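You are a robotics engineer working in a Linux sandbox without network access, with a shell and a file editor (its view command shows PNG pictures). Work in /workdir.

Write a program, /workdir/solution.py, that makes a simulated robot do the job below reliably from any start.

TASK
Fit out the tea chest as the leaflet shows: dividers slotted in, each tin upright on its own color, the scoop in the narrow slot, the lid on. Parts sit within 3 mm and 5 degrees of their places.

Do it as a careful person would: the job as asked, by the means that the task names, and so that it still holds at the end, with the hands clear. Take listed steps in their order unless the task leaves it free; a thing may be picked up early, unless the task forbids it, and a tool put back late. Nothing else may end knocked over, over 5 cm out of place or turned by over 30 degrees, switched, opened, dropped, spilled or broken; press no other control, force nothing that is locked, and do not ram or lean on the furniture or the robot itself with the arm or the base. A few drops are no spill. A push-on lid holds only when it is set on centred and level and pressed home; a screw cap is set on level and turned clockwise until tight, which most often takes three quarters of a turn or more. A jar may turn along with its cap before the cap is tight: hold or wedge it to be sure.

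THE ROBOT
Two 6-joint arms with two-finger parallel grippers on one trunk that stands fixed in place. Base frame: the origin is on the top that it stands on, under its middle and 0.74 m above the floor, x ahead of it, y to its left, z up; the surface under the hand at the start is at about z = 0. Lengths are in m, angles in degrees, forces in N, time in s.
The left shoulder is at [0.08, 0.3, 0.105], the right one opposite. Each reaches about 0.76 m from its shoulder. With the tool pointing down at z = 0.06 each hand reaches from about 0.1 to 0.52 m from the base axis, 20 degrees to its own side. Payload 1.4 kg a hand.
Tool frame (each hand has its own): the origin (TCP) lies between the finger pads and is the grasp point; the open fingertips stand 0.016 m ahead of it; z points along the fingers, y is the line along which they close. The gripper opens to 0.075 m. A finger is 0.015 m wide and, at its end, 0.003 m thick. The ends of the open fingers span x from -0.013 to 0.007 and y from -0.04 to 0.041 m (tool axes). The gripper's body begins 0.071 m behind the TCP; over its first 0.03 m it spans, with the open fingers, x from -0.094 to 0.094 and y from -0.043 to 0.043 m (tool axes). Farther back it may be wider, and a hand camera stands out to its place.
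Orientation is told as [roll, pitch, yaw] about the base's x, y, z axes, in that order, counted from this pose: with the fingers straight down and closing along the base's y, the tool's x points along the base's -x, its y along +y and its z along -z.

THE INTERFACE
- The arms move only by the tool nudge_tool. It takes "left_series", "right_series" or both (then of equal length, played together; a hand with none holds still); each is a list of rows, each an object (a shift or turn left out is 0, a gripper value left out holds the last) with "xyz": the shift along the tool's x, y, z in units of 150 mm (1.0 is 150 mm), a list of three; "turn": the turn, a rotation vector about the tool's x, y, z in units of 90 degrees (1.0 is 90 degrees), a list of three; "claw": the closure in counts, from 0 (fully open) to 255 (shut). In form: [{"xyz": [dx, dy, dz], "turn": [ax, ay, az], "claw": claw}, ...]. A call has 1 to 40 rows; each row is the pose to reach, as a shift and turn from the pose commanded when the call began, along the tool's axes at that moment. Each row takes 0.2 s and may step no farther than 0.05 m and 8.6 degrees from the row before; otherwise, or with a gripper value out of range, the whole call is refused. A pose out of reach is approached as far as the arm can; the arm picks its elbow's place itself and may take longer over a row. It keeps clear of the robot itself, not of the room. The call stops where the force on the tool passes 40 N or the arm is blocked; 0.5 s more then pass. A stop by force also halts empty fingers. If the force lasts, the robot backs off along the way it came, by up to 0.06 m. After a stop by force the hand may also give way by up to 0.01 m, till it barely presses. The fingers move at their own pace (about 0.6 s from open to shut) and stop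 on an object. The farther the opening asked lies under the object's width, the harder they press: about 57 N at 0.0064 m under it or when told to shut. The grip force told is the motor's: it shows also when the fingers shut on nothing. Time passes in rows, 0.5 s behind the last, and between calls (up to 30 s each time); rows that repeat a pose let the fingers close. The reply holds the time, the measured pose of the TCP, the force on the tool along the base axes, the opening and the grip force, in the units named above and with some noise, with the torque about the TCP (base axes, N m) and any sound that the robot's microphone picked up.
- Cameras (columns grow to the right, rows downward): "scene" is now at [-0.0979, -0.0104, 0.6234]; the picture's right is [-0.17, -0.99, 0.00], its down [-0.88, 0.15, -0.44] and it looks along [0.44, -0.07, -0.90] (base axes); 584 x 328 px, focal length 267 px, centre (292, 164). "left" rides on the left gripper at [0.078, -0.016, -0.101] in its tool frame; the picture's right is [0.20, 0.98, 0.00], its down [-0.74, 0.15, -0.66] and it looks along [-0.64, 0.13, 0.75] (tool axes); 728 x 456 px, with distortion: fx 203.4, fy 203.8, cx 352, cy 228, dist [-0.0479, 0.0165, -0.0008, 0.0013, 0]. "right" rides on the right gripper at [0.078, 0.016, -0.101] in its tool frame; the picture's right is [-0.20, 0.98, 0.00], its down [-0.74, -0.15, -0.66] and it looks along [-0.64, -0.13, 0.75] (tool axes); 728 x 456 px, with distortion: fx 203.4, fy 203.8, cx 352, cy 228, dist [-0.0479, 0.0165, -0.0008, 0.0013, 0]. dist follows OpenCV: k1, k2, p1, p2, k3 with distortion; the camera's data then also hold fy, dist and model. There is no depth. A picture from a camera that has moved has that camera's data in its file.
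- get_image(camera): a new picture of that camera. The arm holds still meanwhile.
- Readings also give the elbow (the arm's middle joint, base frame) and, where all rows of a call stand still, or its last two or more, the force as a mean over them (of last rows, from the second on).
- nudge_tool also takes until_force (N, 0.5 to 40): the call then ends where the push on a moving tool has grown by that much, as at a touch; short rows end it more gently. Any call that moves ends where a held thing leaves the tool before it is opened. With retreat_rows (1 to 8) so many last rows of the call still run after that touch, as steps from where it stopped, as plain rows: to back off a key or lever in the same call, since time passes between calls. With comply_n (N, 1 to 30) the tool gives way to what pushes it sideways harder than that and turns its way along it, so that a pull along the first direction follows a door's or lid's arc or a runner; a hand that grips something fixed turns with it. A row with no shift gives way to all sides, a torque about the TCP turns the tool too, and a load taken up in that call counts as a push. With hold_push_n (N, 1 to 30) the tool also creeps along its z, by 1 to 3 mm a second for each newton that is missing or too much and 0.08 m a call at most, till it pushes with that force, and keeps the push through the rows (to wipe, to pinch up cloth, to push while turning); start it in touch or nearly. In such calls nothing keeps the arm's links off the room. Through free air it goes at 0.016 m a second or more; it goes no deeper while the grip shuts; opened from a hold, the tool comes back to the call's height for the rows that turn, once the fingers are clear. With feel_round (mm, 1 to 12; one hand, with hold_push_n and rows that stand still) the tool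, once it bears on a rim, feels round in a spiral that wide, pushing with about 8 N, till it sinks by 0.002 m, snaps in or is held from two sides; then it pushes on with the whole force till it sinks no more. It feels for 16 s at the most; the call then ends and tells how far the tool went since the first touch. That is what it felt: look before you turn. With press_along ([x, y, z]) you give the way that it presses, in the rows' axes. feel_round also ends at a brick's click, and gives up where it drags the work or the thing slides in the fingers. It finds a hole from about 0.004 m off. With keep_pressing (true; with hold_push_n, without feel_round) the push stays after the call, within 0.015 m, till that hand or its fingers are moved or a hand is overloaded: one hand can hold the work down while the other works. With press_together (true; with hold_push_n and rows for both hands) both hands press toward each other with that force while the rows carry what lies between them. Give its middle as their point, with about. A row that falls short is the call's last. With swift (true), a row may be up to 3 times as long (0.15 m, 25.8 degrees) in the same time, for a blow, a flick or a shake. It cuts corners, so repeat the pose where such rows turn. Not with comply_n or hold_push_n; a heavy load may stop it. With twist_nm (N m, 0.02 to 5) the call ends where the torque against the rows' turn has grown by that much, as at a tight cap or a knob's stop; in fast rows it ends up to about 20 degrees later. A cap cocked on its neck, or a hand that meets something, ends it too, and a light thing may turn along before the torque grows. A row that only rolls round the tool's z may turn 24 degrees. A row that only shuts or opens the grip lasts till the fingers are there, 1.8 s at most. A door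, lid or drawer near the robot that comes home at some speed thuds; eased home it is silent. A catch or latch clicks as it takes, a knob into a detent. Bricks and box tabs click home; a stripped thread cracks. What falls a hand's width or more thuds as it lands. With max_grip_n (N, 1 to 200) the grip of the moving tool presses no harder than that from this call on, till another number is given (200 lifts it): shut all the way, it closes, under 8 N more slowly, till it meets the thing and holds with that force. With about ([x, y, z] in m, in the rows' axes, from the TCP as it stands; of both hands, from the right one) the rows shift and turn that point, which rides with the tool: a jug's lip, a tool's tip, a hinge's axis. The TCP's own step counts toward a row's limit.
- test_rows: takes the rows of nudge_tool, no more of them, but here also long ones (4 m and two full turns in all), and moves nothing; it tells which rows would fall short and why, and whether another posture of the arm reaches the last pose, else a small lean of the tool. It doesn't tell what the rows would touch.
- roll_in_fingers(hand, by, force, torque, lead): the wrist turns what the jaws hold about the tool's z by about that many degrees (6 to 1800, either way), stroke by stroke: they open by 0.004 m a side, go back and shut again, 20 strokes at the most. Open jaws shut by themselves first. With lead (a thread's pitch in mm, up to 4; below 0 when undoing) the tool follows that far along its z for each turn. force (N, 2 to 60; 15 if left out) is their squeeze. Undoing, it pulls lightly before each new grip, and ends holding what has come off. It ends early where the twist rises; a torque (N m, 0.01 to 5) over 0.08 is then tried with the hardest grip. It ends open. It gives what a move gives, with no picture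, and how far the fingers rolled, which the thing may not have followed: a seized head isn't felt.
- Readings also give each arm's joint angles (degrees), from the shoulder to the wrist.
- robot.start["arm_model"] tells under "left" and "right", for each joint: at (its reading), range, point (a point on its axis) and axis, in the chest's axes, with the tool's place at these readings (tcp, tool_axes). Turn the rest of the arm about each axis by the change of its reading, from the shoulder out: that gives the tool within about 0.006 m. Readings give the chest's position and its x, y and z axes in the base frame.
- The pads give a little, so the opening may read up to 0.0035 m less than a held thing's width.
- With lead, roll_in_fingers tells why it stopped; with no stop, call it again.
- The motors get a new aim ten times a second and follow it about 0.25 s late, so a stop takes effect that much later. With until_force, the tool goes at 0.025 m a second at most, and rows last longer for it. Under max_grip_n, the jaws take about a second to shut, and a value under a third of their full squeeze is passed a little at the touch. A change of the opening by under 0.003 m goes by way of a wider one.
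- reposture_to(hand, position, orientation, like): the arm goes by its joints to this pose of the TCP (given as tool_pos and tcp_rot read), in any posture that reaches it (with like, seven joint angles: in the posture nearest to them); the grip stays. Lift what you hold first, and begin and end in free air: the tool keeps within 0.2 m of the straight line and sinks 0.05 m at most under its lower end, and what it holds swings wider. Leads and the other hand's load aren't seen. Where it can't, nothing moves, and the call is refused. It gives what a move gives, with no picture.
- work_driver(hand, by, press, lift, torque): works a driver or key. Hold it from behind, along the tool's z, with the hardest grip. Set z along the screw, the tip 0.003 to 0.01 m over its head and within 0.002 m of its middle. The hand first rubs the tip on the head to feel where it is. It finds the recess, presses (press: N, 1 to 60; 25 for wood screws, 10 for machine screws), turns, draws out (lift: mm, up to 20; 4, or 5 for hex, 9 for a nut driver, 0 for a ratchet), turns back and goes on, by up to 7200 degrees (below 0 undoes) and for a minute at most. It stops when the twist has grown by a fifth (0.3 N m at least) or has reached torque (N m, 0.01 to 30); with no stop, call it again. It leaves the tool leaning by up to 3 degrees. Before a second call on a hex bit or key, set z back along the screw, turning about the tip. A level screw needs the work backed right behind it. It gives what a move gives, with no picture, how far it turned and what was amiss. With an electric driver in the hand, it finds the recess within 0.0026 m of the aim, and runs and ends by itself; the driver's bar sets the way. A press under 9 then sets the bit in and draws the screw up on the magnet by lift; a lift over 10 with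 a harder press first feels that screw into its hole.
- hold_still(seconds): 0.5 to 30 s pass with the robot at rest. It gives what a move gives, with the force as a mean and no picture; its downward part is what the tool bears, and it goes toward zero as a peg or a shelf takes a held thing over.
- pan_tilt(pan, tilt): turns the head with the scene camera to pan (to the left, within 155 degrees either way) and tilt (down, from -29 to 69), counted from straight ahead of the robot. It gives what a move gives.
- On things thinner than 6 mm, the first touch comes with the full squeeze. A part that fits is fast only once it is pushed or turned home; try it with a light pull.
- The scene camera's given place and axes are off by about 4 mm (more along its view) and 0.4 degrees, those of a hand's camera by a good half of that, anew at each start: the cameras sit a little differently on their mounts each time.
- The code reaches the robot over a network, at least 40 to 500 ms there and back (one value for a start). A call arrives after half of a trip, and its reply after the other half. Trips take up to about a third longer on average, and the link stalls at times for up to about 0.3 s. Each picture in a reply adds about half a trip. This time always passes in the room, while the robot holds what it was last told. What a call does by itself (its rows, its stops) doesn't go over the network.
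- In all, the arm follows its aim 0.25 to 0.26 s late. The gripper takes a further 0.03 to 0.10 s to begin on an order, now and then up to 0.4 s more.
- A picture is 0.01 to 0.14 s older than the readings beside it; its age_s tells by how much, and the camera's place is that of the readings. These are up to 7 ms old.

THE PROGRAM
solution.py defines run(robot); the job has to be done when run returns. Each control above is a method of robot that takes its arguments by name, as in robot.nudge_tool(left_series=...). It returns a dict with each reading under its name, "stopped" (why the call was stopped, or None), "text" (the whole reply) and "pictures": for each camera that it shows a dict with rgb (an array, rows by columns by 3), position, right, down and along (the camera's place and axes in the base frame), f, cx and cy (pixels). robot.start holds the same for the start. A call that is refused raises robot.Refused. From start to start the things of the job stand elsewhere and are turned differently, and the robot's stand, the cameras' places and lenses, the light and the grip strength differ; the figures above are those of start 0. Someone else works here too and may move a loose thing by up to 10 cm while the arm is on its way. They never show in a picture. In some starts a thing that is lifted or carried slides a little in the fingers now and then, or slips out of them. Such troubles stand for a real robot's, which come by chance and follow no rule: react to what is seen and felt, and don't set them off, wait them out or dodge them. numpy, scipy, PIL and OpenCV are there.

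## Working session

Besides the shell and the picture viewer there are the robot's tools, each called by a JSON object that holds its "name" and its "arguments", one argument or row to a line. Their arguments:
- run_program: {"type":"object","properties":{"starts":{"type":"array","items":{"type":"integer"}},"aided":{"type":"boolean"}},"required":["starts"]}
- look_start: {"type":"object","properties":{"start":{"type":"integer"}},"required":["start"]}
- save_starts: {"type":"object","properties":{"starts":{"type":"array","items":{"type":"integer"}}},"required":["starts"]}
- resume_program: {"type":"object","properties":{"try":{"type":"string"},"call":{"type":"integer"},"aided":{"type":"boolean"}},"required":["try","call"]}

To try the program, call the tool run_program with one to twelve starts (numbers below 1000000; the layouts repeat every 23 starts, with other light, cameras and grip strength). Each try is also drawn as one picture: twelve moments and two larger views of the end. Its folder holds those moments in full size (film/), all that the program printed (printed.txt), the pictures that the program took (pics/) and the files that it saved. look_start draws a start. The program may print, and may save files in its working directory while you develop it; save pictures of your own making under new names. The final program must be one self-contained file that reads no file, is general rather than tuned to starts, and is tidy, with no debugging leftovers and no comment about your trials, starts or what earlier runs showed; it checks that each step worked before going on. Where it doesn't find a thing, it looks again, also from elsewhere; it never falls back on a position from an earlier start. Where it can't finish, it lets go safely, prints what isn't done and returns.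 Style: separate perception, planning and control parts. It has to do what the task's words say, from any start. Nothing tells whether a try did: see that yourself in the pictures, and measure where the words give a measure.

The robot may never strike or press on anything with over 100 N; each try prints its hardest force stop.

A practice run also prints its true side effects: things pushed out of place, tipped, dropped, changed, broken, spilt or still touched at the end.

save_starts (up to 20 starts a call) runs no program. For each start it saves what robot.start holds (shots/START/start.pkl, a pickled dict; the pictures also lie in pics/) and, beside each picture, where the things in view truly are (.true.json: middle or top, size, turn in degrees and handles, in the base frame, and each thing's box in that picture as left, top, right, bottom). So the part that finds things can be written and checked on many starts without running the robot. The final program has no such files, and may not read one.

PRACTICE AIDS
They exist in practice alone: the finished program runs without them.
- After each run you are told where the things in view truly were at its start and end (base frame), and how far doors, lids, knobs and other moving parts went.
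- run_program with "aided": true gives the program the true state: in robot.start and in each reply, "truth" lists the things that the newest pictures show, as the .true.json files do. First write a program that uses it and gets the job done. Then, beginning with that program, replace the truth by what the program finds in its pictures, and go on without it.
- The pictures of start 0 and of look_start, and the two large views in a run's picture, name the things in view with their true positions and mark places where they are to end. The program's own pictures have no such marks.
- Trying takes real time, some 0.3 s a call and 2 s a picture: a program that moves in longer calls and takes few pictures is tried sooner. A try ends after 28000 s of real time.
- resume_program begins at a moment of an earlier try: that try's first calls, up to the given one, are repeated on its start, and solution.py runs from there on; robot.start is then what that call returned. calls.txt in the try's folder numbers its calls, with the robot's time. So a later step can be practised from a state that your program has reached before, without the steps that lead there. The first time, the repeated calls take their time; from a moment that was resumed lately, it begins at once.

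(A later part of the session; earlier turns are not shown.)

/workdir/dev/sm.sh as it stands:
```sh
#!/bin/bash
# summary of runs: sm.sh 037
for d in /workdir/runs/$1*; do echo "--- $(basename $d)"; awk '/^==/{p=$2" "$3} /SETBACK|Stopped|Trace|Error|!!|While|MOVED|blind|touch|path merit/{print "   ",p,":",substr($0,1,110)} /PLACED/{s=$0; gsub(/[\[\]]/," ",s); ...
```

{"name": "run_program", "arguments": {
  "starts": [196,197,198,199,200,201,202,203,204,205,206,188]
}}

```text
start 196: the program ran to its end; ended at 685 s after 293 calls; force stops 0; side effects: none; picture: runs/047_start196/film.png
truly, at the start (base frame, m): tea chest middle [0.31, 0.151, 0.023], turned -7.0 degrees; long divider middle [0.195, -0.143, 0.027], turned -113.0 degrees; short divider middle [0.162, -0.129, 0.027], turned -113.0 degrees; short divider middle [0.129, -0.115, 0.027], turned -113.0 degrees; red tea tin middle [0.396, 0.389, 0.03], turned -22.0 degrees; green tea tin middle [0.568, 0.491, 0.03], turned -41.0 degrees; blue tea tin middle [0.153, 0.14, 0.03], turned -74.0 degrees; yellow tea tin middle [0.51, 0.391, 0.03], turned 15.0 degrees; purple tea tin middle [0.226, 0.488, 0.03], turned 116.0 degrees; black tea tin middle [0.462, 0.304, 0.03], turned -136.0 degrees; tea scoop middle [0.261, 0.387, 0.009], turned -158.0 degrees; tea chest lid middle [0.404, -0.076, 0.032], turned 1.0 degrees; candelabra arm middle [0.349, -0.516, 0.051], turned 0.0 degrees; leaflet middle [0.619, 0.12, 0.133], turned -90.0 degrees; candelabra arm middle [0.349, -0.563, 0.051], turned 0.0 degrees; divider rest middle [0.162, -0.129, 0.01], turned -113.0 degrees
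truly, at the end (base frame, m): tea chest middle [0.309, 0.149, 0.023], turned -7.0 degrees; tea chest lid middle [0.309, 0.149, 0.07], turned -7.0 degrees

start 197: the program ran to its end; ended at 796 s after 372 calls; force stops 0; side effects: none; picture: runs/047_start197/film.png
truly, at the start (base frame, m): tea chest middle [0.331, -0.219, 0.023], turned -95.0 degrees; long divider middle [0.278, -0.426, 0.027], turned -89.0 degrees; short divider middle [0.242, -0.426, 0.027], turned -89.0 degrees; short divider middle [0.206, -0.427, 0.027], turned -89.0 degrees; red tea tin middle [0.371, -0.014, 0.03], turned 167.0 degrees; green tea tin middle [0.373, 0.178, 0.03], turned 133.0 degrees; blue tea tin middle [0.097, 0.025, 0.03], turned -179.0 degrees; yellow tea tin middle [0.217, -0.023, 0.03], turned -65.0 degrees; purple tea tin middle [0.427, 0.072, 0.03], turned 156.0 degrees; black tea tin middle [0.654, 0.106, 0.03], turned -47.0 degrees; tea scoop middle [0.108, -0.158, 0.009], turned -18.0 degrees; tea chest lid middle [0.414, -0.45, 0.032], turned -88.0 degrees; large tier middle [0.42, 0.32, 0.017], turned -90.0 degrees; divider rest middle [0.242, -0.426, 0.01], turned -89.0 degrees; small tier middle [0.255, 0.31, 0.017], turned -90.0 degrees; crown middle [0.275, 0.415, 0.011], turned -90.0 degrees
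truly, at the end (base frame, m): tea chest middle [0.332, -0.218, 0.023], turned -94.0 degrees; long divider middle [0.354, -0.22, 0.027], turned 85.0 degrees; short divider middle [0.356, -0.191, 0.027], turned -5.0 degrees; short divider middle [0.352, -0.248, 0.027], turned -5.0 degrees; green tea tin middle [0.381, -0.222, 0.038], turned 83.0 degrees; blue tea tin middle [0.378, -0.279, 0.038], turned 165.0 degrees; yellow tea tin middle [0.329, -0.161, 0.038], turned 6.0 degrees; purple tea tin middle [0.325, -0.217, 0.038], turned 105.0 degrees; black tea tin middle [0.32, -0.274, 0.038], turned -96.0 degrees; tea scoop middle [0.275, -0.212, 0.017], turned -95.0 degrees; tea chest lid middle [0.331, -0.217, 0.07], turned -94.0 degrees

start 198: the program ran to its end; ended at 553 s after 287 calls; force stops 0; side effects: none; picture: runs/047_start198/film.png
truly, at the start (base frame, m): tea chest middle [0.356, -0.279, 0.023], turned -157.0 degrees; long divider middle [0.188, -0.518, 0.027], turned -109.0 degrees; short divider middle [0.154, -0.506, 0.027], turned -109.0 degrees; short divider middle [0.12, -0.495, 0.027], turned -109.0 degrees; red tea tin middle [0.168, -0.24, 0.03], turned -39.0 degrees; green tea tin middle [0.391, 0.037, 0.03], turned -63.0 degrees; blue tea tin middle [0.127, -0.077, 0.03], turned -112.0 degrees; yellow tea tin middle [0.445, -0.051, 0.03], turned -124.0 degrees; purple tea tin middle [0.277, 0.002, 0.03], turned -173.0 degrees; black tea tin middle [0.306, -0.077, 0.03], turned -83.0 degrees; tea scoop middle [0.148, 0.0, 0.009], turned -2.0 degrees; tea chest lid middle [0.451, -0.58, 0.032], turned -170.0 degrees; large tier middle [0.42, 0.22, 0.017], turned -90.0 degrees; medium tier middle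 [0.44, 0.385, 0.017], turned -90.0 degrees; crown middle [0.275, 0.315, 0.011], turned -90.0 degrees; small tier middle [0.255, 0.21, 0.017], turned -90.0 degrees
truly, at the end (base frame, m): tea chest middle [0.357, -0.278, 0.023], turned -157.0 degrees; short divider middle [0.339, -0.309, 0.027], turned -67.0 degrees; red tea tin middle [0.429, -0.302, 0.038], turned -45.0 degrees; green tea tin middle [0.379, -0.325, 0.038], turned -130.0 degrees; blue tea tin middle [0.324, -0.346, 0.038], turned -175.0 degrees; yellow tea tin middle [0.406, -0.249, 0.038], turned -86.0 degrees; purple tea tin middle [0.354, -0.272, 0.038], turned -75.0 degrees; black tea tin middle [0.303, -0.295, 0.038], turned -150.0 degrees; tea scoop middle [0.335, -0.224, 0.017], turned -156.0 degrees; tea chest lid middle [0.357, -0.277, 0.07], turned -157.0 degrees; divider rest middle [0.156, -0.507, 0.01], turned -109.0 degrees

start 199: the program ran to its end; ended at 823 s after 340 calls; force stops 0; side effects: none; picture: runs/047_start199/film.png
truly, at the start (base frame, m): tea chest middle [0.245, -0.281, 0.023], turned -9.0 degrees; long divider middle [0.223, -0.568, 0.027], turned -116.0 degrees; short divider middle [0.191, -0.552, 0.027], turned -116.0 degrees; short divider middle [0.158, -0.536, 0.027], turned -116.0 degrees; red tea tin middle [0.568, 0.038, 0.03], turned 155.0 degrees; green tea tin middle [0.469, 0.09, 0.03], turned -117.0 degrees; blue tea tin middle [0.372, -0.127, 0.03], turned 138.0 degrees; yellow tea tin middle [0.447, -0.204, 0.03], turned -172.0 degrees; purple tea tin middle [0.088, -0.077, 0.03], turned 127.0 degrees; black tea tin middle [0.235, -0.059, 0.03], turned 83.0 degrees; tea scoop middle [0.37, -0.003, 0.009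], turned 170.0 degrees; tea chest lid middle [0.413, -0.56, 0.032], turned -88.0 degrees; large tier middle [0.42, 0.22, 0.017], turned -90.0 degrees; medium tier middle [0.44, 0.385, 0.017], turned -90.0 degrees; crown middle [0.275, 0.315, 0.011], turned -90.0 degrees; small tier middle [0.255, 0.21, 0.017], turned -90.0 degrees
truly, at the end (base frame, m): tea chest middle [0.247, -0.28, 0.023], turned -9.0 degrees; long divider middle [0.25, -0.258, 0.027], turned -9.0 degrees; short divider middle [0.222, -0.254, 0.027], turned 81.0 degrees; short divider middle [0.278, -0.263, 0.027], turned 81.0 degrees; red tea tin middle [0.2, -0.222, 0.038], turned 131.0 degrees; green tea tin middle [0.256, -0.229, 0.038], turned 113.0 degrees; blue tea tin middle [0.31, -0.239, 0.038], turned 150.0 degrees; yellow tea tin middle [0.189, -0.277, 0.038], turned 28.0 degrees; purple tea tin middle [0.245, -0.286, 0.038], turned 12.0 degrees; black tea tin middle [0.302, -0.295, 0.038], turned -46.0 degrees; tea scoop middle [0.238, -0.337, 0.017], turned -9.0 degrees; tea chest lid middle [0.246, -0.28, 0.07], turned -9.0 degrees

start 200: the program ran to its end; ended at 1184 s after 479 calls; force stops 6, the hardest at 50 N; side effects: none; picture: runs/047_start200/film.png
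truly, at the start (base frame, m): tea chest middle [0.353, 0.109, 0.023], turned 10.0 degrees; long divider middle [0.277, -0.175, 0.027], turned -90.0 degrees; short divider middle [0.241, -0.175, 0.027], turned -90.0 degrees; short divider middle [0.205, -0.174, 0.027], turned -90.0 degrees; red tea tin middle [0.161, 0.308, 0.03], turned -136.0 degrees; green tea tin middle [0.5, 0.485, 0.03], turned 81.0 degrees; blue tea tin middle [0.247, -0.043, 0.03], turned 175.0 degrees; yellow tea tin middle [0.381, 0.473, 0.03], turned 109.0 degrees; purple tea tin middle [0.256, 0.354, 0.03], turned 104.0 degrees; black tea tin middle [0.456, 0.365, 0.03], turned -43.0 degrees; tea scoop middle [0.36, 0.314, 0.009], turned 85.0 degrees; tea chest lid middle [0.41, -0.14, 0.032], turned 83.0 degrees; candelabra arm middle [0.349, -0.516, 0.051], turned 0.0 degrees; divider rest middle [0.241, -0.175, 0.01], turned -90.0 degrees; candelabra arm middle [0.349, -0.563, 0.051], turned 0.0 degrees; leaflet middle [0.619, 0.12, 0.133], turned -90.0 degrees
truly, at the end (base frame, m): tea chest middle [0.354, 0.101, 0.023], turned 10.0 degrees; long divider middle [0.35, 0.122, 0.027], turned 10.0 degrees; short divider middle [0.322, 0.117, 0.027], turned -80.0 degrees; short divider middle [0.378, 0.127, 0.027], turned -80.0 degrees; red tea tin middle [0.289, 0.14, 0.038], turned 172.0 degrees; green tea tin middle [0.345, 0.151, 0.038], turned 30.0 degrees; blue tea tin middle [0.4, 0.161, 0.038], turned -146.0 degrees; yellow tea tin middle [0.299, 0.084, 0.038], turned 13.0 degrees; purple tea tin middle [0.356, 0.094, 0.038], turned -51.0 degrees; black tea tin middle [0.411, 0.104, 0.038], turned -95.0 degrees; tea scoop middle [0.364, 0.042, 0.017], turned 9.0 degrees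; tea chest lid middle [0.436, -0.301, 0.032], turned 150.0 degrees

start 201: the program ran to its end; ended at 692 s after 320 calls; force stops 0; side effects: none; picture: runs/047_start201/film.png
truly, at the start (base frame, m): tea chest middle [0.22, 0.006, 0.023], turned 176.0 degrees; long divider middle [0.224, -0.204, 0.027], turned -78.0 degrees; short divider middle [0.189, -0.212, 0.027], turned -78.0 degrees; short divider middle [0.153, -0.22, 0.027], turned -78.0 degrees; red tea tin middle [0.398, 0.057, 0.03], turned 27.0 degrees; green tea tin middle [0.492, 0.366, 0.03], turned -91.0 degrees; blue tea tin middle [0.261, 0.239, 0.03], turned -102.0 degrees; yellow tea tin middle [0.412, -0.103, 0.03], turned 78.0 degrees; purple tea tin middle [0.516, 0.293, 0.03], turned -103.0 degrees; black tea tin middle [0.424, 0.164, 0.03], turned -73.0 degrees; tea scoop middle [0.385, 0.27, 0.009], turned 28.0 degrees; tea chest lid middle [0.413, -0.247, 0.032], turned -86.0 degrees; large tier middle [0.42, 0.52, 0.017], turned -90.0 degrees; divider rest middle [0.189, -0.212, 0.01], turned -78.0 degrees; small tier middle [0.255, 0.51, 0.017], turned -90.0 degrees; candelabra arm middle [0.349, -0.616, 0.051], turned 0.0 degrees
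truly, at the end (base frame, m): tea chest middle [0.222, 0.007, 0.023], turned 177.0 degrees; long divider middle [0.221, -0.015, 0.027], turned 177.0 degrees; short divider middle [0.249, -0.017, 0.027], turned -93.0 degrees; short divider middle [0.192, -0.014, 0.027], turned -93.0 degrees; red tea tin middle [0.276, -0.046, 0.038], turned 7.0 degrees; green tea tin middle [0.219, -0.043, 0.038], turned 120.0 degrees; blue tea tin middle [0.161, -0.04, 0.038], turned -45.0 degrees; yellow tea tin middle [0.279, 0.011, 0.038], turned 89.0 degrees; purple tea tin middle [0.222, 0.014, 0.038], turned -76.0 degrees; black tea tin middle [0.165, 0.017, 0.038], turned -137.0 degrees; tea scoop middle [0.226, 0.065, 0.017], turned 177.0 degrees; tea chest lid middle [0.223, 0.008, 0.07], turned -3.0 degrees

start 202: the program ran to its end; ended at 653 s after 304 calls; force stops 0; side effects: none; picture: runs/047_start202/film.png
truly, at the start (base frame, m): tea chest middle [0.36, 0.035, 0.023], turned -103.0 degrees; long divider middle [0.205, -0.154, 0.027], turned -93.0 degrees; short divider middle [0.169, -0.152, 0.027], turned -93.0 degrees; short divider middle [0.133, -0.15, 0.027], turned -93.0 degrees; red tea tin middle [0.369, 0.255, 0.03], turned 52.0 degrees; green tea tin middle [0.538, 0.311, 0.03], turned 2.0 degrees; blue tea tin middle [0.158, -0.041, 0.03], turned 3.0 degrees; yellow tea tin middle [0.324, 0.38, 0.03], turned -47.0 degrees; purple tea tin middle [0.134, 0.133, 0.03], turned -6.0 degrees; black tea tin middle [0.447, 0.268, 0.03], turned -176.0 degrees; tea scoop middle [0.24, 0.224, 0.009], turned -176.0 degrees; tea chest lid middle [0.404, -0.221, 0.032], turned -86.0 degrees; large tier middle [0.42, 0.52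, 0.017], turned -90.0 degrees; small tier middle [0.255, 0.51, 0.017], turned -90.0 degrees; divider rest middle [0.169, -0.152, 0.01], turned -93.0 degrees; candelabra arm middle [0.349, -0.616, 0.051], turned 0.0 degrees
truly, at the end (base frame, m): tea chest middle [0.366, 0.032, 0.023], turned -102.0 degrees; long divider middle [0.387, 0.028, 0.027], turned -102.0 degrees; short divider middle [0.393, 0.055, 0.027], turned -12.0 degrees; short divider middle [0.381, 0.0, 0.027], turned -12.0 degrees; red tea tin middle [0.428, 0.078, 0.038], turned -7.0 degrees; green tea tin middle [0.415, 0.022, 0.038], turned -55.0 degrees; blue tea tin middle [0.402, -0.035, 0.038], turned -56.0 degrees; yellow tea tin middle [0.372, 0.089, 0.038], turned 165.0 degrees; purple tea tin middle [0.358, 0.033, 0.038], turned -52.0 degrees; black tea tin middle [0.348, -0.021, 0.038], turned 142.0 degrees; tea scoop middle [0.31, 0.045, 0.017], turned -102.0 degrees; tea chest lid middle [0.365, 0.033, 0.07], turned -102.0 degrees

start 203: the program ran to its end; ended at 754 s after 337 calls; force stops 0; side effects: none; picture: runs/047_start203/film.png
truly, at the start (base frame, m): tea chest middle [0.269, -0.192, 0.023], turned -174.0 degrees; long divider middle [0.199, -0.416, 0.027], turned -56.0 degrees; short divider middle [0.139, -0.457, 0.027], turned -56.0 degrees; red tea tin middle [0.397, 0.042, 0.03], turned -27.0 degrees; green tea tin middle [0.308, -0.018, 0.03], turned -63.0 degrees; blue tea tin middle [0.318, 0.177, 0.03], turned -10.0 degrees; yellow tea tin middle [0.611, 0.105, 0.03], turned 162.0 degrees; purple tea tin middle [0.15, -0.022, 0.03], turned 178.0 degrees; black tea tin middle [0.405, 0.207, 0.03], turned -175.0 degrees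; tea scoop middle [0.455, -0.23, 0.009], turned -76.0 degrees; tea chest lid middle [0.405, -0.469, 0.032], turned -90.0 degrees; large tier middle [0.42, 0.32, 0.017], turned -90.0 degrees; small tier middle [0.255, 0.31, 0.017], turned -90.0 degrees; crown middle [0.275, 0.415, 0.011], turned -90.0 degrees; medium tier middle [0.44, 0.485, 0.017], turned -90.0 degrees; leaflet middle [0.619, -0.18, 0.133], turned -90.0 degrees
truly, at the end (base frame, m): tea chest middle [0.269, -0.19, 0.023], turned -174.0 degrees; long divider middle [0.271, -0.212, 0.027], turned 6.0 degrees; short divider middle [0.299, -0.209, 0.027], turned 96.0 degrees; short divider middle [0.243, -0.215, 0.027], turned 96.0 degrees; red tea tin middle [0.331, -0.234, 0.038], turned -110.0 degrees; green tea tin middle [0.274, -0.24, 0.038], turned 4.0 degrees; blue tea tin middle [0.218, -0.247, 0.038], turned -134.0 degrees; yellow tea tin middle [0.326, -0.177, 0.038], turned -177.0 degrees; purple tea tin middle [0.269, -0.184, 0.038], turned 154.0 degrees; black tea tin middle [0.211, -0.19, 0.038], turned 162.0 degrees; tea scoop middle [0.263, -0.131, 0.017], turned -174.0 degrees; tea chest lid middle [0.27, -0.189, 0.07], turned 6.0 degrees

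start 204: the program ran to its end; ended at 673 s after 304 calls; force stops 0; side effects: none; picture: runs/047_start204/film.png
truly, at the start (base frame, m): tea chest middle [0.229, -0.32, 0.023], turned -4.0 degrees; long divider middle [0.217, -0.542, 0.027], turned -113.0 degrees; short divider middle [0.184, -0.527, 0.027], turned -113.0 degrees; short divider middle [0.151, -0.513, 0.027], turned -113.0 degrees; red tea tin middle [0.169, -0.139, 0.03], turned -11.0 degrees; green tea tin middle [0.571, 0.0, 0.03], turned -114.0 degrees; blue tea tin middle [0.303, -0.094, 0.03], turned 63.0 degrees; yellow tea tin middle [0.389, -0.007, 0.03], turned -93.0 degrees; purple tea tin middle [0.075, -0.148, 0.03], turned 147.0 degrees; black tea tin middle [0.386, -0.361, 0.03], turned -6.0 degrees; tea scoop middle [0.232, 0.084, 0.009], turned -19.0 degrees; tea chest lid middle [0.435, -0.631, 0.032], turned -79.0 degrees; large tier middle [0.42, 0.22, 0.017], turned -90.0 degrees; medium tier middle [0.44, 0.385, 0.017], turned -90.0 degrees; crown middle [0.275, 0.315, 0.011], turned -90.0 degrees; small tier middle [0.255, 0.21, 0.017], turned -90.0 degrees
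truly, at the end (base frame, m): tea chest middle [0.228, -0.318, 0.023], turned -3.0 degrees; long divider middle [0.23, -0.296, 0.027], turned -3.0 degrees; short divider middle [0.201, -0.294, 0.027], turned 87.0 degrees; short divider middle [0.258, -0.298, 0.027], turned 87.0 degrees; red tea tin middle [0.174, -0.264, 0.038], turned -105.0 degrees; green tea tin middle [0.23, -0.267, 0.038], turned 151.0 degrees; blue tea tin middle [0.289, -0.27, 0.038], turned 44.0 degrees; yellow tea tin middle [0.171, -0.322, 0.038], turned 158.0 degrees; purple tea tin middle [0.229, -0.324, 0.038], turned -129.0 degrees; black tea tin middle [0.284, -0.327, 0.038], turned -39.0 degrees; tea scoop middle [0.226, -0.376, 0.017], turned -4.0 degrees; tea chest lid middle [0.228, -0.318, 0.07], turned -3.0 degrees

start 205: the program ran to its end; ended at 762 s after 356 calls; force stops 0; side effects: none; picture: runs/047_start205/film.png
truly, at the start (base frame, m): tea chest middle [0.223, 0.115, 0.023], turned -144.0 degrees; long divider middle [0.289, -0.158, 0.027], turned -86.0 degrees; short divider middle [0.253, -0.161, 0.027], turned -86.0 degrees; short divider middle [0.217, -0.164, 0.027], turned -86.0 degrees; red tea tin middle [0.333, 0.489, 0.03], turned -109.0 degrees; green tea tin middle [0.359, 0.327, 0.03], turned -158.0 degrees; blue tea tin middle [0.223, 0.338, 0.03], turned 135.0 degrees; yellow tea tin middle [0.463, 0.316, 0.03], turned -127.0 degrees; purple tea tin middle [0.418, 0.417, 0.03], turned -91.0 degrees; black tea tin middle [0.433, 0.08, 0.03], turned 172.0 degrees; tea chest lid middle [0.467, -0.223, 0.032], turned -14.0 degrees; candelabra arm middle [0.349, -0.516, 0.051], turned 0.0 degrees; divider rest middle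 [0.253, -0.161, 0.01], turned -86.0 degrees; leaflet middle [0.619, 0.12, 0.133], turned -90.0 degrees; candelabra arm middle [0.349, -0.563, 0.051], turned 0.0 degrees; candelabra arm middle [0.349, -0.61, 0.051], turned 0.0 degrees
truly, at the end (base frame, m): tea chest middle [0.226, 0.116, 0.023], turned -144.0 degrees; long divider middle [0.239, 0.098, 0.027], turned -144.0 degrees; short divider middle [0.262, 0.115, 0.027], turned 126.0 degrees; short divider middle [0.215, 0.081, 0.027], turned -54.0 degrees; red tea tin middle [0.302, 0.109, 0.038], turned -45.0 degrees; green tea tin middle [0.256, 0.076, 0.038], turned 88.0 degrees; blue tea tin middle [0.21, 0.041, 0.038], turned 5.0 degrees; yellow tea tin middle [0.267, 0.155, 0.038], turned -136.0 degrees; purple tea tin middle [0.223, 0.121, 0.038], turned -144.0 degrees; black tea tin middle [0.176, 0.088, 0.038], turned 178.0 degrees; tea scoop middle [0.193, 0.162, 0.017], turned -144.0 degrees; tea chest lid middle [0.226, 0.117, 0.07], turned 36.0 degrees

start 206: the program ran to its end; ended at 690 s after 331 calls; force stops 0; side effects: none; picture: runs/047_start206/film.png
truly, at the start (base frame, m): tea chest middle [0.35, -0.281, 0.023], turned 7.0 degrees; long divider middle [0.165, -0.489, 0.027], turned -66.0 degrees; short divider middle [0.132, -0.503, 0.027], turned -66.0 degrees; short divider middle [0.099, -0.518, 0.027], turned -66.0 degrees; red tea tin middle [0.16, -0.289, 0.03], turned 76.0 degrees; green tea tin middle [0.513, -0.005, 0.03], turned -128.0 degrees; blue tea tin middle [0.419, -0.023, 0.03], turned 84.0 degrees; yellow tea tin middle [0.23, -0.096, 0.03], turned 1.0 degrees; purple tea tin middle [0.132, -0.133, 0.03], turned -23.0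 degrees; black tea tin middle [0.406, -0.129, 0.03], turned 147.0 degrees; tea scoop middle [0.253, 0.039, 0.009], turned 2.0 degrees; tea chest lid middle [0.416, -0.528, 0.032], turned -90.0 degrees; large tier middle [0.42, 0.22, 0.017], turned -90.0 degrees; medium tier middle [0.44, 0.385, 0.017], turned -90.0 degrees; crown middle [0.275, 0.315, 0.011], turned -90.0 degrees; small tier middle [0.255, 0.21, 0.017], turned -90.0 degrees
truly, at the end (base frame, m): tea chest middle [0.351, -0.279, 0.023], turned 7.0 degrees; long divider middle [0.348, -0.257, 0.027], turned 7.0 degrees; short divider middle [0.32, -0.261, 0.027], turned 97.0 degrees; short divider middle [0.376, -0.254, 0.027], turned 97.0 degrees; red tea tin middle [0.286, -0.236, 0.038], turned 67.0 degrees; green tea tin middle [0.343, -0.229, 0.038], turned 149.0 degrees; blue tea tin middle [0.4, -0.223, 0.038], turned 32.0 degrees; black tea tin middle [0.407, -0.278, 0.038], turned 79.0 degrees; tea chest lid middle [0.35, -0.28, 0.07], turned 7.0 degrees; divider rest middle [0.131, -0.504, 0.01], turned -67.0 degrees

start 188: the program ran to its end; ended at 711 s after 346 calls; force stops 0; side effects: none; picture: runs/047_start188/film.png
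truly, at the start (base frame, m): tea chest middle [0.333, 0.134, 0.023], turned -67.0 degrees; long divider middle [0.228, -0.149, 0.027], turned -62.0 degrees; short divider middle [0.196, -0.166, 0.027], turned -62.0 degrees; short divider middle [0.165, -0.183, 0.027], turned -62.0 degrees; red tea tin middle [0.415, 0.348, 0.03], turned -58.0 degrees; green tea tin middle [0.609, 0.429, 0.03], turned 130.0 degrees; blue tea tin middle [0.068, 0.098, 0.03], turned -91.0 degrees; yellow tea tin middle [0.187, 0.435, 0.03], turned -153.0 degrees; purple tea tin middle [0.15, 0.165, 0.03], turned -46.0 degrees; black tea tin middle [0.372, -0.079, 0.03], turned -105.0 degrees; tea scoop middle [0.298, 0.385, 0.009], turned -49.0 degrees; tea chest lid middle [0.416, -0.255, 0.032], turned -86.0 degrees; candelabra arm middle [0.349, -0.516, 0.051], turned 0.0 degrees; leaflet middle [0.612, 0.126, 0.133], turned -88.0 degrees; divider rest middle [0.196, -0.166, 0.01], turned -62.0 degrees; candelabra arm middle [0.349, -0.563, 0.051], turned 0.0 degrees
truly, at the end (base frame, m): tea chest middle [0.338, 0.137, 0.023], turned -65.0 degrees; long divider middle [0.358, 0.146, 0.027], turned -66.0 degrees; short divider middle [0.346, 0.172, 0.027], turned 25.0 degrees; short divider middle [0.37, 0.12, 0.027], turned 25.0 degrees; red tea tin middle [0.36, 0.21, 0.038], turned -64.0 degrees; green tea tin middle [0.384, 0.16, 0.038], turned -86.0 degrees; blue tea tin middle [0.407, 0.107, 0.038], turned -36.0 degrees; yellow tea tin middle [0.31, 0.186, 0.038], turned -99.0 degrees; purple tea tin middle [0.333, 0.134, 0.038], turned -36.0 degrees; black tea tin middle [0.355, 0.082, 0.038], turned -79.0 degrees; tea scoop middle [0.285, 0.114, 0.017], turned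 -66.0 degrees; tea chest lid middle [0.338, 0.138, 0.07], turned -65.0 degrees
```

```bash
cd /workdir/dev; ./sm.sh 047 12
```

```text
--- 047_start188
      1     first short :      MOVED 1
      1     second short :      MOVED 1
      1     purple tin :   path merit [2, 3, 5, 5, 5, 4, 4, 4, 5, 5, 5, 5, 5, 5, 6, 6, 6, 6, 6, 6, 6, 6, 6] [-38.  16.  89.  75.   0.  
      2     scoop  :      MOVED 1
      1    placed:  0.1 0.6 0.4 0.5 2.6 2.1 0.0 1.3 2.9 1.0 1.1 1.0 1.1 | relays 2 | real 889
--- 047_start196
      1     first short :      MOVED 1
      1    placed:  1.2 0.4 0.7 1.0 0.6 0.9 0.2 1.0 0.7 1.0 0.6 | relays 3 | real 798
--- 047_start197
      1     second short :      MOVED 1
      1     blue tin :   path merit [3, 3, 11, 13, 10, 11, 13, 11, 11, 15, 11, 11, 16, 11, 14, 16, 14, 14, 19, 14, 15, 21, 15] [ 8. 1
      1     blue tin :   !! 135 stopped in row 9 (right hand): the held thing left the tool; the commanded pose is now the measured o
      1     blue tin :   SETBACK the right arm was stopped: stopped in row 9 (right hand): the held thing left the tool; the commande
      1     black tin :   path merit [3, 5, 7, 7, 7, 7, 7, 7, 8, 8, 8, 8, 8, 8, 8, 8, 8, 8, 8, 8, 8, 8, 8] [-19.  24.  54.  72.   0.  
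      1    placed:  1.0 0.7 0.2 0.3 1.1 0.4 0.9 1.3 0.6 1.9 1.0 | relays 6 | real 817
--- 047_start198
      1     scoop  :      MOVED 1
      1    placed:  1.1 0.5 0.4 0.7 1.9 0.6 0.5 0.4 0.4 0.8 1.0 | relays  | real 675
--- 047_start199
      2     long divider :      MOVED 1
      1     blue tin :   SETBACK the blue tin isn't where it was
      2     scoop  :      MOVED 1
      1    placed:  0.3 0.5 0.5 0.9 1.1 2.4 0.4 0.8 0.6 0.6 0.8 | relays 5 | real 871
--- 047_start200
      3     long divider :      MOVED 1
      4     first short :      MOVED 1
      1     red tin :   path merit [1, 5, 5, 5, 5, 5, 5, 5, 4, 4, 4, 4, 4, 4, 3, 3, 3, 3, 3, 3, 3, 3, 3] [76. 24. 54. 72.  0.  0.] [
      2     black tin :   SETBACK the chest isn't where it was
      1     scoop  :      MOVED 1.6
      2     scoop  :      MOVED 1
      1     scoop  :      MOVED 1.6
      1     lid  :   !! 320 stopped in row 9 (right hand): the force on the tool passed its limit at 40 N (the readings are from 
      1     lid  :   SETBACK the right arm was stopped: stopped in row 9 (right hand): the force on the tool passed its limit at 
      1     lid  :      MOVED 1
      1     lid  :      MOVED 1.6
      1     lid  :      MOVED 1
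--- 047_start201
      1     first short :      MOVED 1
      1     scoop  :      MOVED 1
      1     scoop  :      MOVED 1.6
      1    placed:  1.1 0.4 0.5 0.8 0.9 0.7 0.3 0.9 0.7 0.9 1.9 | relays 3 | real 813
--- 047_start202
      1     second short :      MOVED 1
      1     yellow tin :   SETBACK the yellow tin slipped out
      1    placed:  0.8 0.4 0.4 0.5 0.4 1.1 1.1 0.8 0.3 1.5 0.3 | relays  | real 715
--- 047_start203
      1     yellow tin :   path merit [3, 4, 5, 5, 5, 5, 5, 5, 5, 5, 5, 5, 5, 5, 6, 6, 6, 6, 6, 6, 6, 6, 6] [-21.  24.  54.  72.   0.  
      1    placed:  1.0 0.6 0.6 0.5 1.0 0.5 1.0 1.1 1.1 0.7 1.1 | relays 5 | real 827
--- 047_start204
      1     red tin :   path merit [9, 1000, 1000, 1000, 1000, 1000, 1000, 1000, 1000, 1000, 1000, 1000, 1000, 1000, 1000, 1000, 100
      1     purple tin :   path merit [20, 1009, 1002, 1002, 1002, 1002, 1002, 1002, 1000, 1000, 1000, 1000, 1000, 1000, 1000, 1000, 10
      1     yellow tin :   path merit [3, 1000, 1000, 1000, 1000, 1000, 1000, 1000, 1000, 1000, 1000, 1000, 1000, 1000, 1000, 1000, 100
      1     scoop  :      MOVED 1
      1     lid  :   path merit [37, 37, 37, 37, 7, 22, 37, 7, 32, 37, 5, 5, 37, 5, 2, 37, 2, 1002, 1031, 1002, 1000, 1000, 1000]
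      1     lid  :   path merit [37, 36, 30, 30, 30, 1030, 1030, 1030, 1009, 1009, 1009, 1009, 1010, 1009, 1000, 1000, 1000, 1000
      1     lid  :      MOVED 1
      1    placed:  0.7 0.6 0.5 0.8 1.0 0.4 0.7 1.3 1.2 1.2 0.8 | relays 2 | real 772
--- 047_start205
      1     long divider :      MOVED 1
      1     second short :      MOVED 1
      1     second short :   SETBACK the second short divider doesn't go in
      1    placed:  0.3 0.2 0.7 1.6 0.6 0.6 1.2 1.1 0.4 1.5 1.6 | relays  | real 882
--- 047_start206
      1     long divider :      MOVED 1
      1     red tin :   path merit [4, 5, 1005, 1006, 1006, 1006, 1006, 1007, 1000, 1000, 1000, 1000, 1000, 1000, 1000, 1000, 1000, 
      1     yellow tin :   !! 252 stopped in row 8 (right hand): the held thing left the tool; the commanded pose is now the measured o
      1     yellow tin :   SETBACK the right arm was stopped: stopped in row 8 (right hand): the held thing left the tool; the commande
      1     scoop  :      MOVED 1
      1    placed:  0.7 0.4 0.4 1.3 0.8 1.0 0.7 1.3 0.2 0.4 0.9 | relays 4 | real 748
```

```bash
cd /workdir/runs; awk '/^== lid/{p=1} p' 047_start200/trace.txt | cut -c1-170 | head -120
```

```text
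== lid
  plan lid -1  3.6
    [304] chest r0 sup 0.34 n 132 d [ 2.8  0.2 -1.9] [ 0.5 -3.   0.3]
    [304] chest r0.04 sup 0.87 n 318 d [ 4.2 -9.7 -2.4] [-2.1  1.4  0.3]
    [306] lid r0 sup 0.93 n 256 d [ 1.4  1.  -1.4] [ 0.8  0.7 -0.3]
    [308] lid r0 sup 0.90 n 244 d [-0.5  0.1 -1.1] [ 0.3  0.5 -0. ]
    [311] lid r0 sup 0.88 n 229 d [-1.   0.2 -1.1] [ 0.1  0.5 -0.1]
  width 0.0227 held vs plan [-0.4 -0.2 -1. ] [ 0.1  0.2 -0.1] [28. 19. 95. 55. 22. 63.]
  plan lid -1  2.57
  seat [ 52.  39.  57.  61.  -7. -16.]
  viewpoints [np.float64(-0.18), np.float64(-0.07), np.float64(0.02)] 16
  check 0.95 74 0.0021
    [316] held 0.88 n 227 | 0.89 n 228 [-0.  0. -0.] [-0.  0.  0.] | 0.88 n 226 [-0.  0. -0.] [-0.  0.  0.]
    [318] held 0.89 n 229 | 0.89 n 230 [-0.  0. -0.] [-0.  0.  0.] | 0.89 n 228 [-0.   0.  -0.1] [-0.  0.  0.]
   CLIPPED [ 0.   0.  14.4  0.2  0.   0. ]
   CLIPPED [ 0.   0.  13.3  1.   0.   0. ]
  !! 320 stopped in row 9 (right hand): the force on the tool passed its limit at 40 N (the readings are from after the stop); the commanded pose is now the measured one
  SETBACK the right arm was stopped: stopped in row 9 (right hand): the force on the tool passed its limit at 40 N (the readings are from after the stop); the commanded p
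  plan lid -1  2.57
  seat [ 52.  39.  57.  61.  -7. -16.]
  viewpoints [np.float64(-0.18), np.float64(-0.07), np.float64(0.02)] 16
  check 0.95 76 0.002
    [326] held 0.08 n 24 | 0.59 n 134 [-0.3  0.3 -0.6] [  2.8 -11.4  -1.1] | 0.96 n 213 [-0.6  0.1 -2.8] [  3.6 -10.8  -1.4]
     MOVED 1
     MOVED 1.6
  plan lid -1 relay 9.55
    [328] held 0.99 n 221 | 1.00 n 222 [-0.   0.1  0.1] [ 0.  -0.1  0. ] | 1.00 n 222 [-0.   0.1  0.1] [ 0.  -0.1  0. ]
  plan lid -1  3.53
    [334] chest r0 sup 0.75 n 267 d [-0.7  0.8  0.7] [ 0.1  0.  -0.3]
    [336] lid r0 sup 0.93 n 233 d [ 0.6  3.3 -0.8] [ 0.5  0.1 -0.2]
    [338] lid r0 sup 0.89 n 226 d [ 0.1 -0.1 -0.6] [0.3 0.1 0.1]
    [341] lid r0 sup 0.85 n 215 d [-0.  -0.7 -0.7] [0.1 0.2 0. ]
  width 0.0227 held vs plan [-0.  -0.2  0. ] [-0.2 -0.1  0.2] [ 13.  13. 104.  40.   5.  11.]
  plan lid -1  2.53
  seat [54. 40. 56. 61.  6. 13.]
  viewpoints [np.float64(-0.07), np.float64(-0.0), np.float64(0.15)] 15
  check 0.94 184 0.0025
    [346] held 0.90 n 225 | 0.89 n 222 [ 0.   0.1 -0.1] [-0.   0.1  0. ] | 0.89 n 221 [ 0.   0.1 -0.1] [-0.   0.1  0. ]
    [348] held 0.89 n 222 | 0.86 n 215 [ 0.   0.1 -0.1] [-0.   0.2  0. ] | 0.85 n 211 [ 0.   0.1 -0.2] [-0.   0.2 -0. ]
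   CLIPPED [ 0.   0.  14.7  0.5  0.   0. ]
   CLIPPED [ 0.   0.  13.7  1.6  0.   0. ]
    [351] held 0.09 n 18 | 0.81 n 167 [ 0.1 -0.5 -0.7] [-4.4 -9.8  1.5] | 0.80 n 176 [ 0.1 -0.7 -1.4] [ -4.8 -10.1   1.7]
     MOVED 1
   hover [  5.32   6.68 -35.85] [-0.58 -1.34  0.24] top -32.7 chest [356.6 101.8] 10.0
   CLIPPED [ 0.   0.  12.9  9.4  0.   0. ]
  !! 352 stopped in row 2 (right hand): the force on the tool passed its limit at 49 N (the readings are from after the stop); the commanded pose is now the measured one
  SETBACK the right arm was stopped: stopped in row 2 (right hand): the force on the tool passed its limit at 49 N (the readings are from after the stop); the commanded p
  plan lid -1 relay 15.54
    [356] held 0.09 n 22 | 0.36 n 91 [0.5 0.6 1. ] [-0.5  2.3 -1.1] | 0.93 n 228 [1.5 0.5 2. ] [-2.   2.4 -1.9]
     MOVED 1
     MOVED 1.6
  plan lid -1  3.54
    [362] chest r0 sup 0.72 n 257 d [-1.5  2.1  0.7] [0.5 0.  0.1]
    [364] lid r0 sup 0.30 n 81 d [-0.3 -1.2 -0.2] [ 0.2  0.1 -0.1]
    [364] lid r0.04 sup 0.93 n 293 d [-71.3  -0.9   0.2] [ 0.4  0.2 -0.2]
  plan lid -1  3.53
    [366] chest r0 sup 0.79 n 281 d [-0.1  0.2  0.4] [ 0.3  0.1 -0. ]
    [368] lid r0 sup 0.91 n 232 d [-0.4 -0.4 -0.5] [0.5 0.1 0. ]
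    [370] lid r0 sup 0.89 n 224 d [ 0.2  0.5 -1.1] [ 0.4 -0.  -0. ]
    [373] lid r0 sup 0.85 n 215 d [-0.2 -0.3 -1.2] [0.2 0.1 0. ]
  width 0.0227 held vs plan [-0.2 -0.2 -0.4] [-0.3 -0.  -0.1] [-5. 25. 87. 43. -1. -4.]
  plan lid -1  2.54
  seat [55. 39. 56. 62.  6. 14.]
  viewpoints [np.float64(-0.07), np.float64(-0.02), np.float64(0.16)] 15
  check 0.92 180 0.0018
    [378] held 0.91 n 225 | 0.90 n 223 [ 0.  0. -0.] [-0.1  0.   0. ] | 0.90 n 223 [ 0.  0. -0.] [-0.1  0.   0. ]
    [380] held 0.90 n 223 | 0.89 n 222 [ 0. -0. -0.] [-0.  0.  0.] | 0.88 n 219 [ 0.  0. -0.] [-0.  0.  0.]
   CLIPPED [0.  0.  7.9 0.  0.  0. ]
   CLIPPED [0.  0.  6.4 0.  0.  0. ]
    [383] held 0.12 n 28 | 0.87 n 216 [ 0.2 -0.2 -0.4] [-1.7 -8.2  0.8] | 0.88 n 216 [ 0.2 -0.3 -0.3] [-1.7 -8.3  0.9]
     MOVED 1
   hover [  1.9    0.74 -25.82] [ 0.53 -0.33  0.04] top -24.5 chest [355.7 102. ] 10.1
   CLIPPED [ 0.   0.  12.4  6.2  0.   0. ]
  !! 384 stopped in row 4 (right hand): the force on the tool passed its limit at 46 N (the readings are from after the stop); the commanded pose is now the measured one
  SETBACK the right arm was stopped: stopped in row 4 (right hand): the force on the tool passed its limit at 46 N (the readings are from after the stop); the commanded p
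   CLIPPED [0.  0.  1.4 0.  0.  0. ]
  plan lid -1 relay 27.55
    [388] held 0.41 n 99 | 0.61 n 146 [-0.4 -1.4 -0.2] [-0.4 -1.2 -0.2] | 0.90 n 221 [-1.   0.3 -3.1] [-0.8  0.5 -0. ]
     MOVED 1
     MOVED 1.6
  plan lid -1  3.55
    [394] chest r0 sup 0.82 n 277 d [-1.1  0.6 -0.5] [0.6 0.1 0.1]
    [396] lid r0 sup 0.92 n 229 d [-0.4  1.7  0. ] [ 0.3  0.4 -0.2]
    [398] lid r0 sup 0.88 n 224 d [-0.2 -0.3 -0.4] [0.2 0.2 0.1]
    [401] lid r0 sup 0.83 n 210 d [-0.1 -0.3 -0.4] [-0.   0.2 -0. ]
  width 0.0227 held vs plan [-0.8 -0.1  0.2] [-0.1 -0.1 -0. ] [ -0.  11. 106.  39.   0.  -0.]
  plan lid -1  2.48
  seat [55. 39. 57. 61.  6. 13.]
  viewpoints [np.float64(-0.06), np.float64(-0.01), np.float64(0.14)] 15
  check 0.95 189 0.0017
    [406] held 0.87 n 218 | 0.87 n 217 [ 0.   0.1 -0.1] [-0.1  0.1 -0. ] | 0.87 n 217 [ 0.   0.1 -0.1] [-0.1  0.1 -0. ]
    [408] held 0.87 n 217 | 0.86 n 216 [ 0.   0.  -0.1] [-0.   0.1  0. ] | 0.87 n 217 [ 0.   0.  -0.1] [-0.   0.1  0. ]
   CLIPPED [0.  0.  4.8 0.  0.  0. ]
   CLIPPED [0.  0.  4.9 0.  0.  0. ]
    [411] held 0.26 n 65 | 0.84 n 211 [ 0.2  0.1 -0.2] [-0.5 -2.5 -0.1] | 0.83 n 209 [ 0.2  0.1 -0.2] [-0.5 -2.5 -0.1]
     MOVED 1
   hover [ -1.34  -0.4  -15.71] [ 2.95 -2.64  0.52] top -6.8 chest [355.7 101. ] 10.2
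   CLIPPED [ 0.   0.  14.3  1.9  0.   0. ]
  !! 412 stopped in row 6 (right hand): the force on the tool passed its limit at 50 N (the readings are from after the stop); the commanded pose is now the measured one
  SETBACK the right arm was stopped: stopped in row 6 (right hand): the force on the tool passed its limit at 50 N (the readings are from after the stop); the commanded p
  plan lid -1 relay 51.52
    [416] held 0.11 n 27 | 0.49 n 122 [-0.2 -0.1 -0.2] [-2.5  0.3  0.1] | 0.90 n 224 [-0.9 -0.1 -2.9] [-3.7  0.2  1. ]
     MOVED 1
     MOVED 1.6
  plan lid -1  3.52
    [422] chest r0 sup 0.77 n 279 d [-0.9  1.5  0.8] [ 0.6  0.1 -0. ]
    [424] lid r0 sup 0.91 n 228 d [ 1.4  1.1 -0.2] [ 0.4  0.2 -0.1]
    [426] lid r0 sup 0.88 n 222 d [-0.3  0.8 -0.2] [0.2 0.1 0. ]
    [429] lid r0 sup 0.84 n 214 d [-0.2 -0.3 -0.3] [0.1 0.2 0. ]
  width 0.0227 held vs plan [-0.6 -0.1  0.6] [-0.2 -0.1  0.1] [ -0.  11. 106.  39.   0.  -0.]
  plan lid -1  2.5
  seat [55. 39. 57. 61.  6. 13.]
  viewpoints [np.float64(-0.06), np.float64(-0.01), np.float64(0.16)] 15
  check 0.95 186 0.0015
    [434] held 0.89 n 222 | 0.85 n 213 [ 0.   0.1 -0.1] [-0.1  0.1 -0. ] | 0.85 n 213 [ 0.   0.1 -0.1] [-0.   0.1 -0. ]
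    [436] held 0.89 n 223 | 0.88 n 220 [ 0.   0.  -0.1] [-0.1  0.1 -0. ] | 0.87 n 219 [ 0.   0.  -0.1] [-0.1  0.1 -0. ]
   CLIPPED [0.  0.  5.9 0.  0.  0. ]
   CLIPPED [0.  0.  6.5 0.  0.  0. ]
    [439] held 0.09 n 21 | 0.87 n 215 [ 0.4 -0.1 -0.1] [-1.5 -7.7  0.7] | 0.88 n 217 [ 0.4 -0.2 -0. ] [-1.6 -7.8  0.7]
     MOVED 1
```

```bash
cd /workdir/runs; grep -c CLIPPED 04[47]_*/trace.txt; grep -h CLIPPED 04[47]_*/trace.txt | sort | uniq -c | sort -k1nr | head -40; echo; awk '/^== black/{p=1} /^== purple/{p=0} p' 047_start200/trace.txt | cut -c1-150 | head -50
```

```text
044_start184/trace.txt:0
044_start185/trace.txt:0
044_start186/trace.txt:0
044_start187/trace.txt:0
044_start188/trace.txt:0
044_start189/trace.txt:0
044_start190/trace.txt:0
044_start191/trace.txt:0
044_start192/trace.txt:0
044_start193/trace.txt:0
044_start194/trace.txt:0
044_start195/trace.txt:0
047_start188/trace.txt:0
047_start196/trace.txt:2
047_start197/trace.txt:0
047_start198/trace.txt:0
047_start199/trace.txt:0
047_start200/trace.txt:19
047_start201/trace.txt:0
047_start202/trace.txt:0
047_start203/trace.txt:1
047_start204/trace.txt:0
047_start205/trace.txt:0
047_start206/trace.txt:0
      2    CLIPPED [0.  0.  7.9 0.  0.  0. ]
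      1    CLIPPED [ 0.   0.  12.4  6.2  0.   0. ]
      1    CLIPPED [ 0.   0.  12.9  9.4  0.   0. ]
      1    CLIPPED [ 0.   0.  13.3  1.   0.   0. ]
      1    CLIPPED [ 0.   0.  13.4  6.6  0.   0. ]
      1    CLIPPED [ 0.   0.  13.7  1.6  0.   0. ]
      1    CLIPPED [ 0.   0.  14.3  1.6  0.   0. ]
      1    CLIPPED [ 0.   0.  14.3  1.9  0.   0. ]
      1    CLIPPED [ 0.   0.  14.4  0.2  0.   0. ]
      1    CLIPPED [ 0.   0.  14.7  0.5  0.   0. ]
      1    CLIPPED [ 0.   0.  15.3  6.7  0.   0. ]
      1    CLIPPED [0.  0.  0.  1.7 0.  0. ]
      1    CLIPPED [0.  0.  0.  3.5 0.  0. ]
      1    CLIPPED [0.  0.  1.3 0.  0.  0. ]
      1    CLIPPED [0.  0.  1.4 0.  0.  0. ]
      1    CLIPPED [0.  0.  4.8 0.  0.  0. ]
      1    CLIPPED [0.  0.  4.9 0.  0.  0. ]
      1    CLIPPED [0.  0.  5.9 0.  0.  0. ]
      1    CLIPPED [0.  0.  6.4 0.  0.  0. ]
      1    CLIPPED [0.  0.  6.5 0.  0.  0. ]
      1    CLIPPED [0.  0.  7.7 0.  0.  0. ]

== black tin
  plan black tin 1  1.64
    [175] black tin r0 sup 0.92 n 85 d [ 1.8  0.6 -1.2] [ 0.1 -1.  -0. ]
    [177] black tin r0 sup 0.93 n 86 d [ 1.   0.  -1.8] [-0.1 -0.9 -0. ]
    [180] black tin r0 sup 0.95 n 62 d [-0.2 -0.1 -2.3] [-0.4 -1.1 -0. ]
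  width 0.0454 held vs plan [-0.1  0.3 -1. ] [-0.   0.2 -0.4] [ 8. 28. 84. 56. -2. -6.]
  plan black tin 1  2.07
  seat [-30.  30.  79.  59.   1.   7.]
    [183] held 0.95 n 62 | 0.95 n 62 [-0.1  0.   0.1] [-0.   0.1  0. ] | 0.95 n 62 [-0.1  0.   0.1] [-0.   0.1  0. ]
    [183] chest r0 sup 0.22 n 202 d [ 0.7  1.  -4.3] [2.7 0.3 0.4]
    [183] chest r0.04 sup 0.54 n 534 d [-9.2  4.9  0.4] [0.2 0.2 0.5]
    [183] chest r0.13 sup 0.54 n 534 d [-9.2  4.9  0.4] [0.2 0.2 0.5]
  SETBACK the chest isn't where it was
  find 187 {'che': np.float64(1.18)}
  plan black tin 1  2.07
  seat [-30.  28.  82.  58.   1.   3.]
    [194] held 0.93 n 60 | 0.93 n 60 [-0.   0.   0.1] [-0.  0.  0.] | 0.93 n 60 [-0.1  0.   0.1] [-0.  0.  0.]
    [194] chest r0 sup 0.36 n 313 d [-0.6  5.2 -0.3] [ 4.   0.1 -2.5]
    [194] chest r0.04 sup 0.53 n 551 d [-0.8  6.8  0.7] [ 0.1  0.4 -2.8]
    [194] chest r0.13 sup 0.53 n 551 d [-0.8  6.8  0.7] [ 0.1  0.4 -2.8]
  SETBACK the chest isn't where it was
  find 198 {'che': np.float64(1.0)}
  find 204 {'che': np.float64(1.0)}
  find 206 {'che': np.float64(1.0)}
  find 208 {'che': np.float64(1.0)}
  find 210 {'che': np.float64(1.0)}
  find 212 {'che': np.float64(1.0)}
  find 214 {'che': np.float64(1.0)}
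  find 216 {'che': np.float64(1.0)}
  find 218 {'che': np.float64(1.0)}
  plan black tin 1  2.06
  seat [-30.  27.  83.  58.   1.   3.]
    [223] held 0.93 n 60 | 0.93 n 60 [0.1 0.  0. ] [-0.   0.1  0. ] | 0.93 n 60 [ 0.1  0.  -0. ] [-0.   0.1  0. ]
    [223] chest r0 sup 0.28 n 256 d [2.  4.6 1. ] [ 3.2  0.3 -1.1]
    [223] chest r0.04 sup 0.57 n 597 d [2.3 6.2 0.7] [ 0.2  0.3 -2.8]
    [223] chest r0.13 sup 0.57 n 597 d [2.3 6.2 0.7] [ 0.2  0.3 -2.8]
    [225] held 0.95 n 62 | 0.92 n 60 [0.  0.  0.1] [-0.  0.  0.] | 0.92 n 60 [0.  0.  0.1] [-0.  0.  0.]
    [225] chest r0 sup 0.58 n 571 d [ 0.2 -0.1  0.6] [0.1 0.1 0. ]
    [225] chest r0.04 sup 0.58 n 581 d [ 0.2 -0.1  0.6] [0.1 0.1 0. ]
    [225] chest r0.13 sup 0.58 n 581 d [ 0.2 -0.1  0.6] [0.1 0.1 0. ]
    [227] held 0.94 n 61 | 0.93 n 60 [-0.   0.   0.1] [-0.  0.  0.] | 0.93 n 60 [-0.   0.   0.1] [-0.  0.  0.]
    [227] chest r0 sup 0.59 n 532 d [-0.3 -0.   0.4] [ 0.1  0.2 -0. ]
    [227] chest r0.04 sup 0.58 n 555 d [-0.3 -0.   0.4] [0.1 0.1 0. ]
    [227] chest r0.13 sup 0.58 n 555 d [-0.3 -0.   0.4] [0.1 0.1 0. ]
   line [-0.59 -1.3   0.27] [-0.05 -0.13 -0.12] top 0.3 chest [356.8 104.2] 9.6
    [229] held 0.93 n 60 | 0.93 n 60 [-0.  0.  0.] [-0.  0.  0.] | 0.93 n 60 [-0.   0.   0.1] [-0.  0.  0.]
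    [229] chest r0 sup 0.60 n 554 d [ 0.1 -0.4  0.3] [ 0.  0. -0.]
   line [-0.55 -0.03 -0.26] [ 0.05 -0.3   0.1 ] top -0.1 chest [356.9 103.8] 9.6
    [231] held 0.80 n 51 | 0.80 n 51 [ 0.  -0.  -0.1] [ 0.   0.1 -0. ] | 0.80 n 51 [ 0.1 -0.  -0.1] [ 0.   0.1 -0. ]
    [231] chest r0 sup 0.58 n 508 d [-0.3 -0.   0.1] [ 0.1  0.  -0. ]
```

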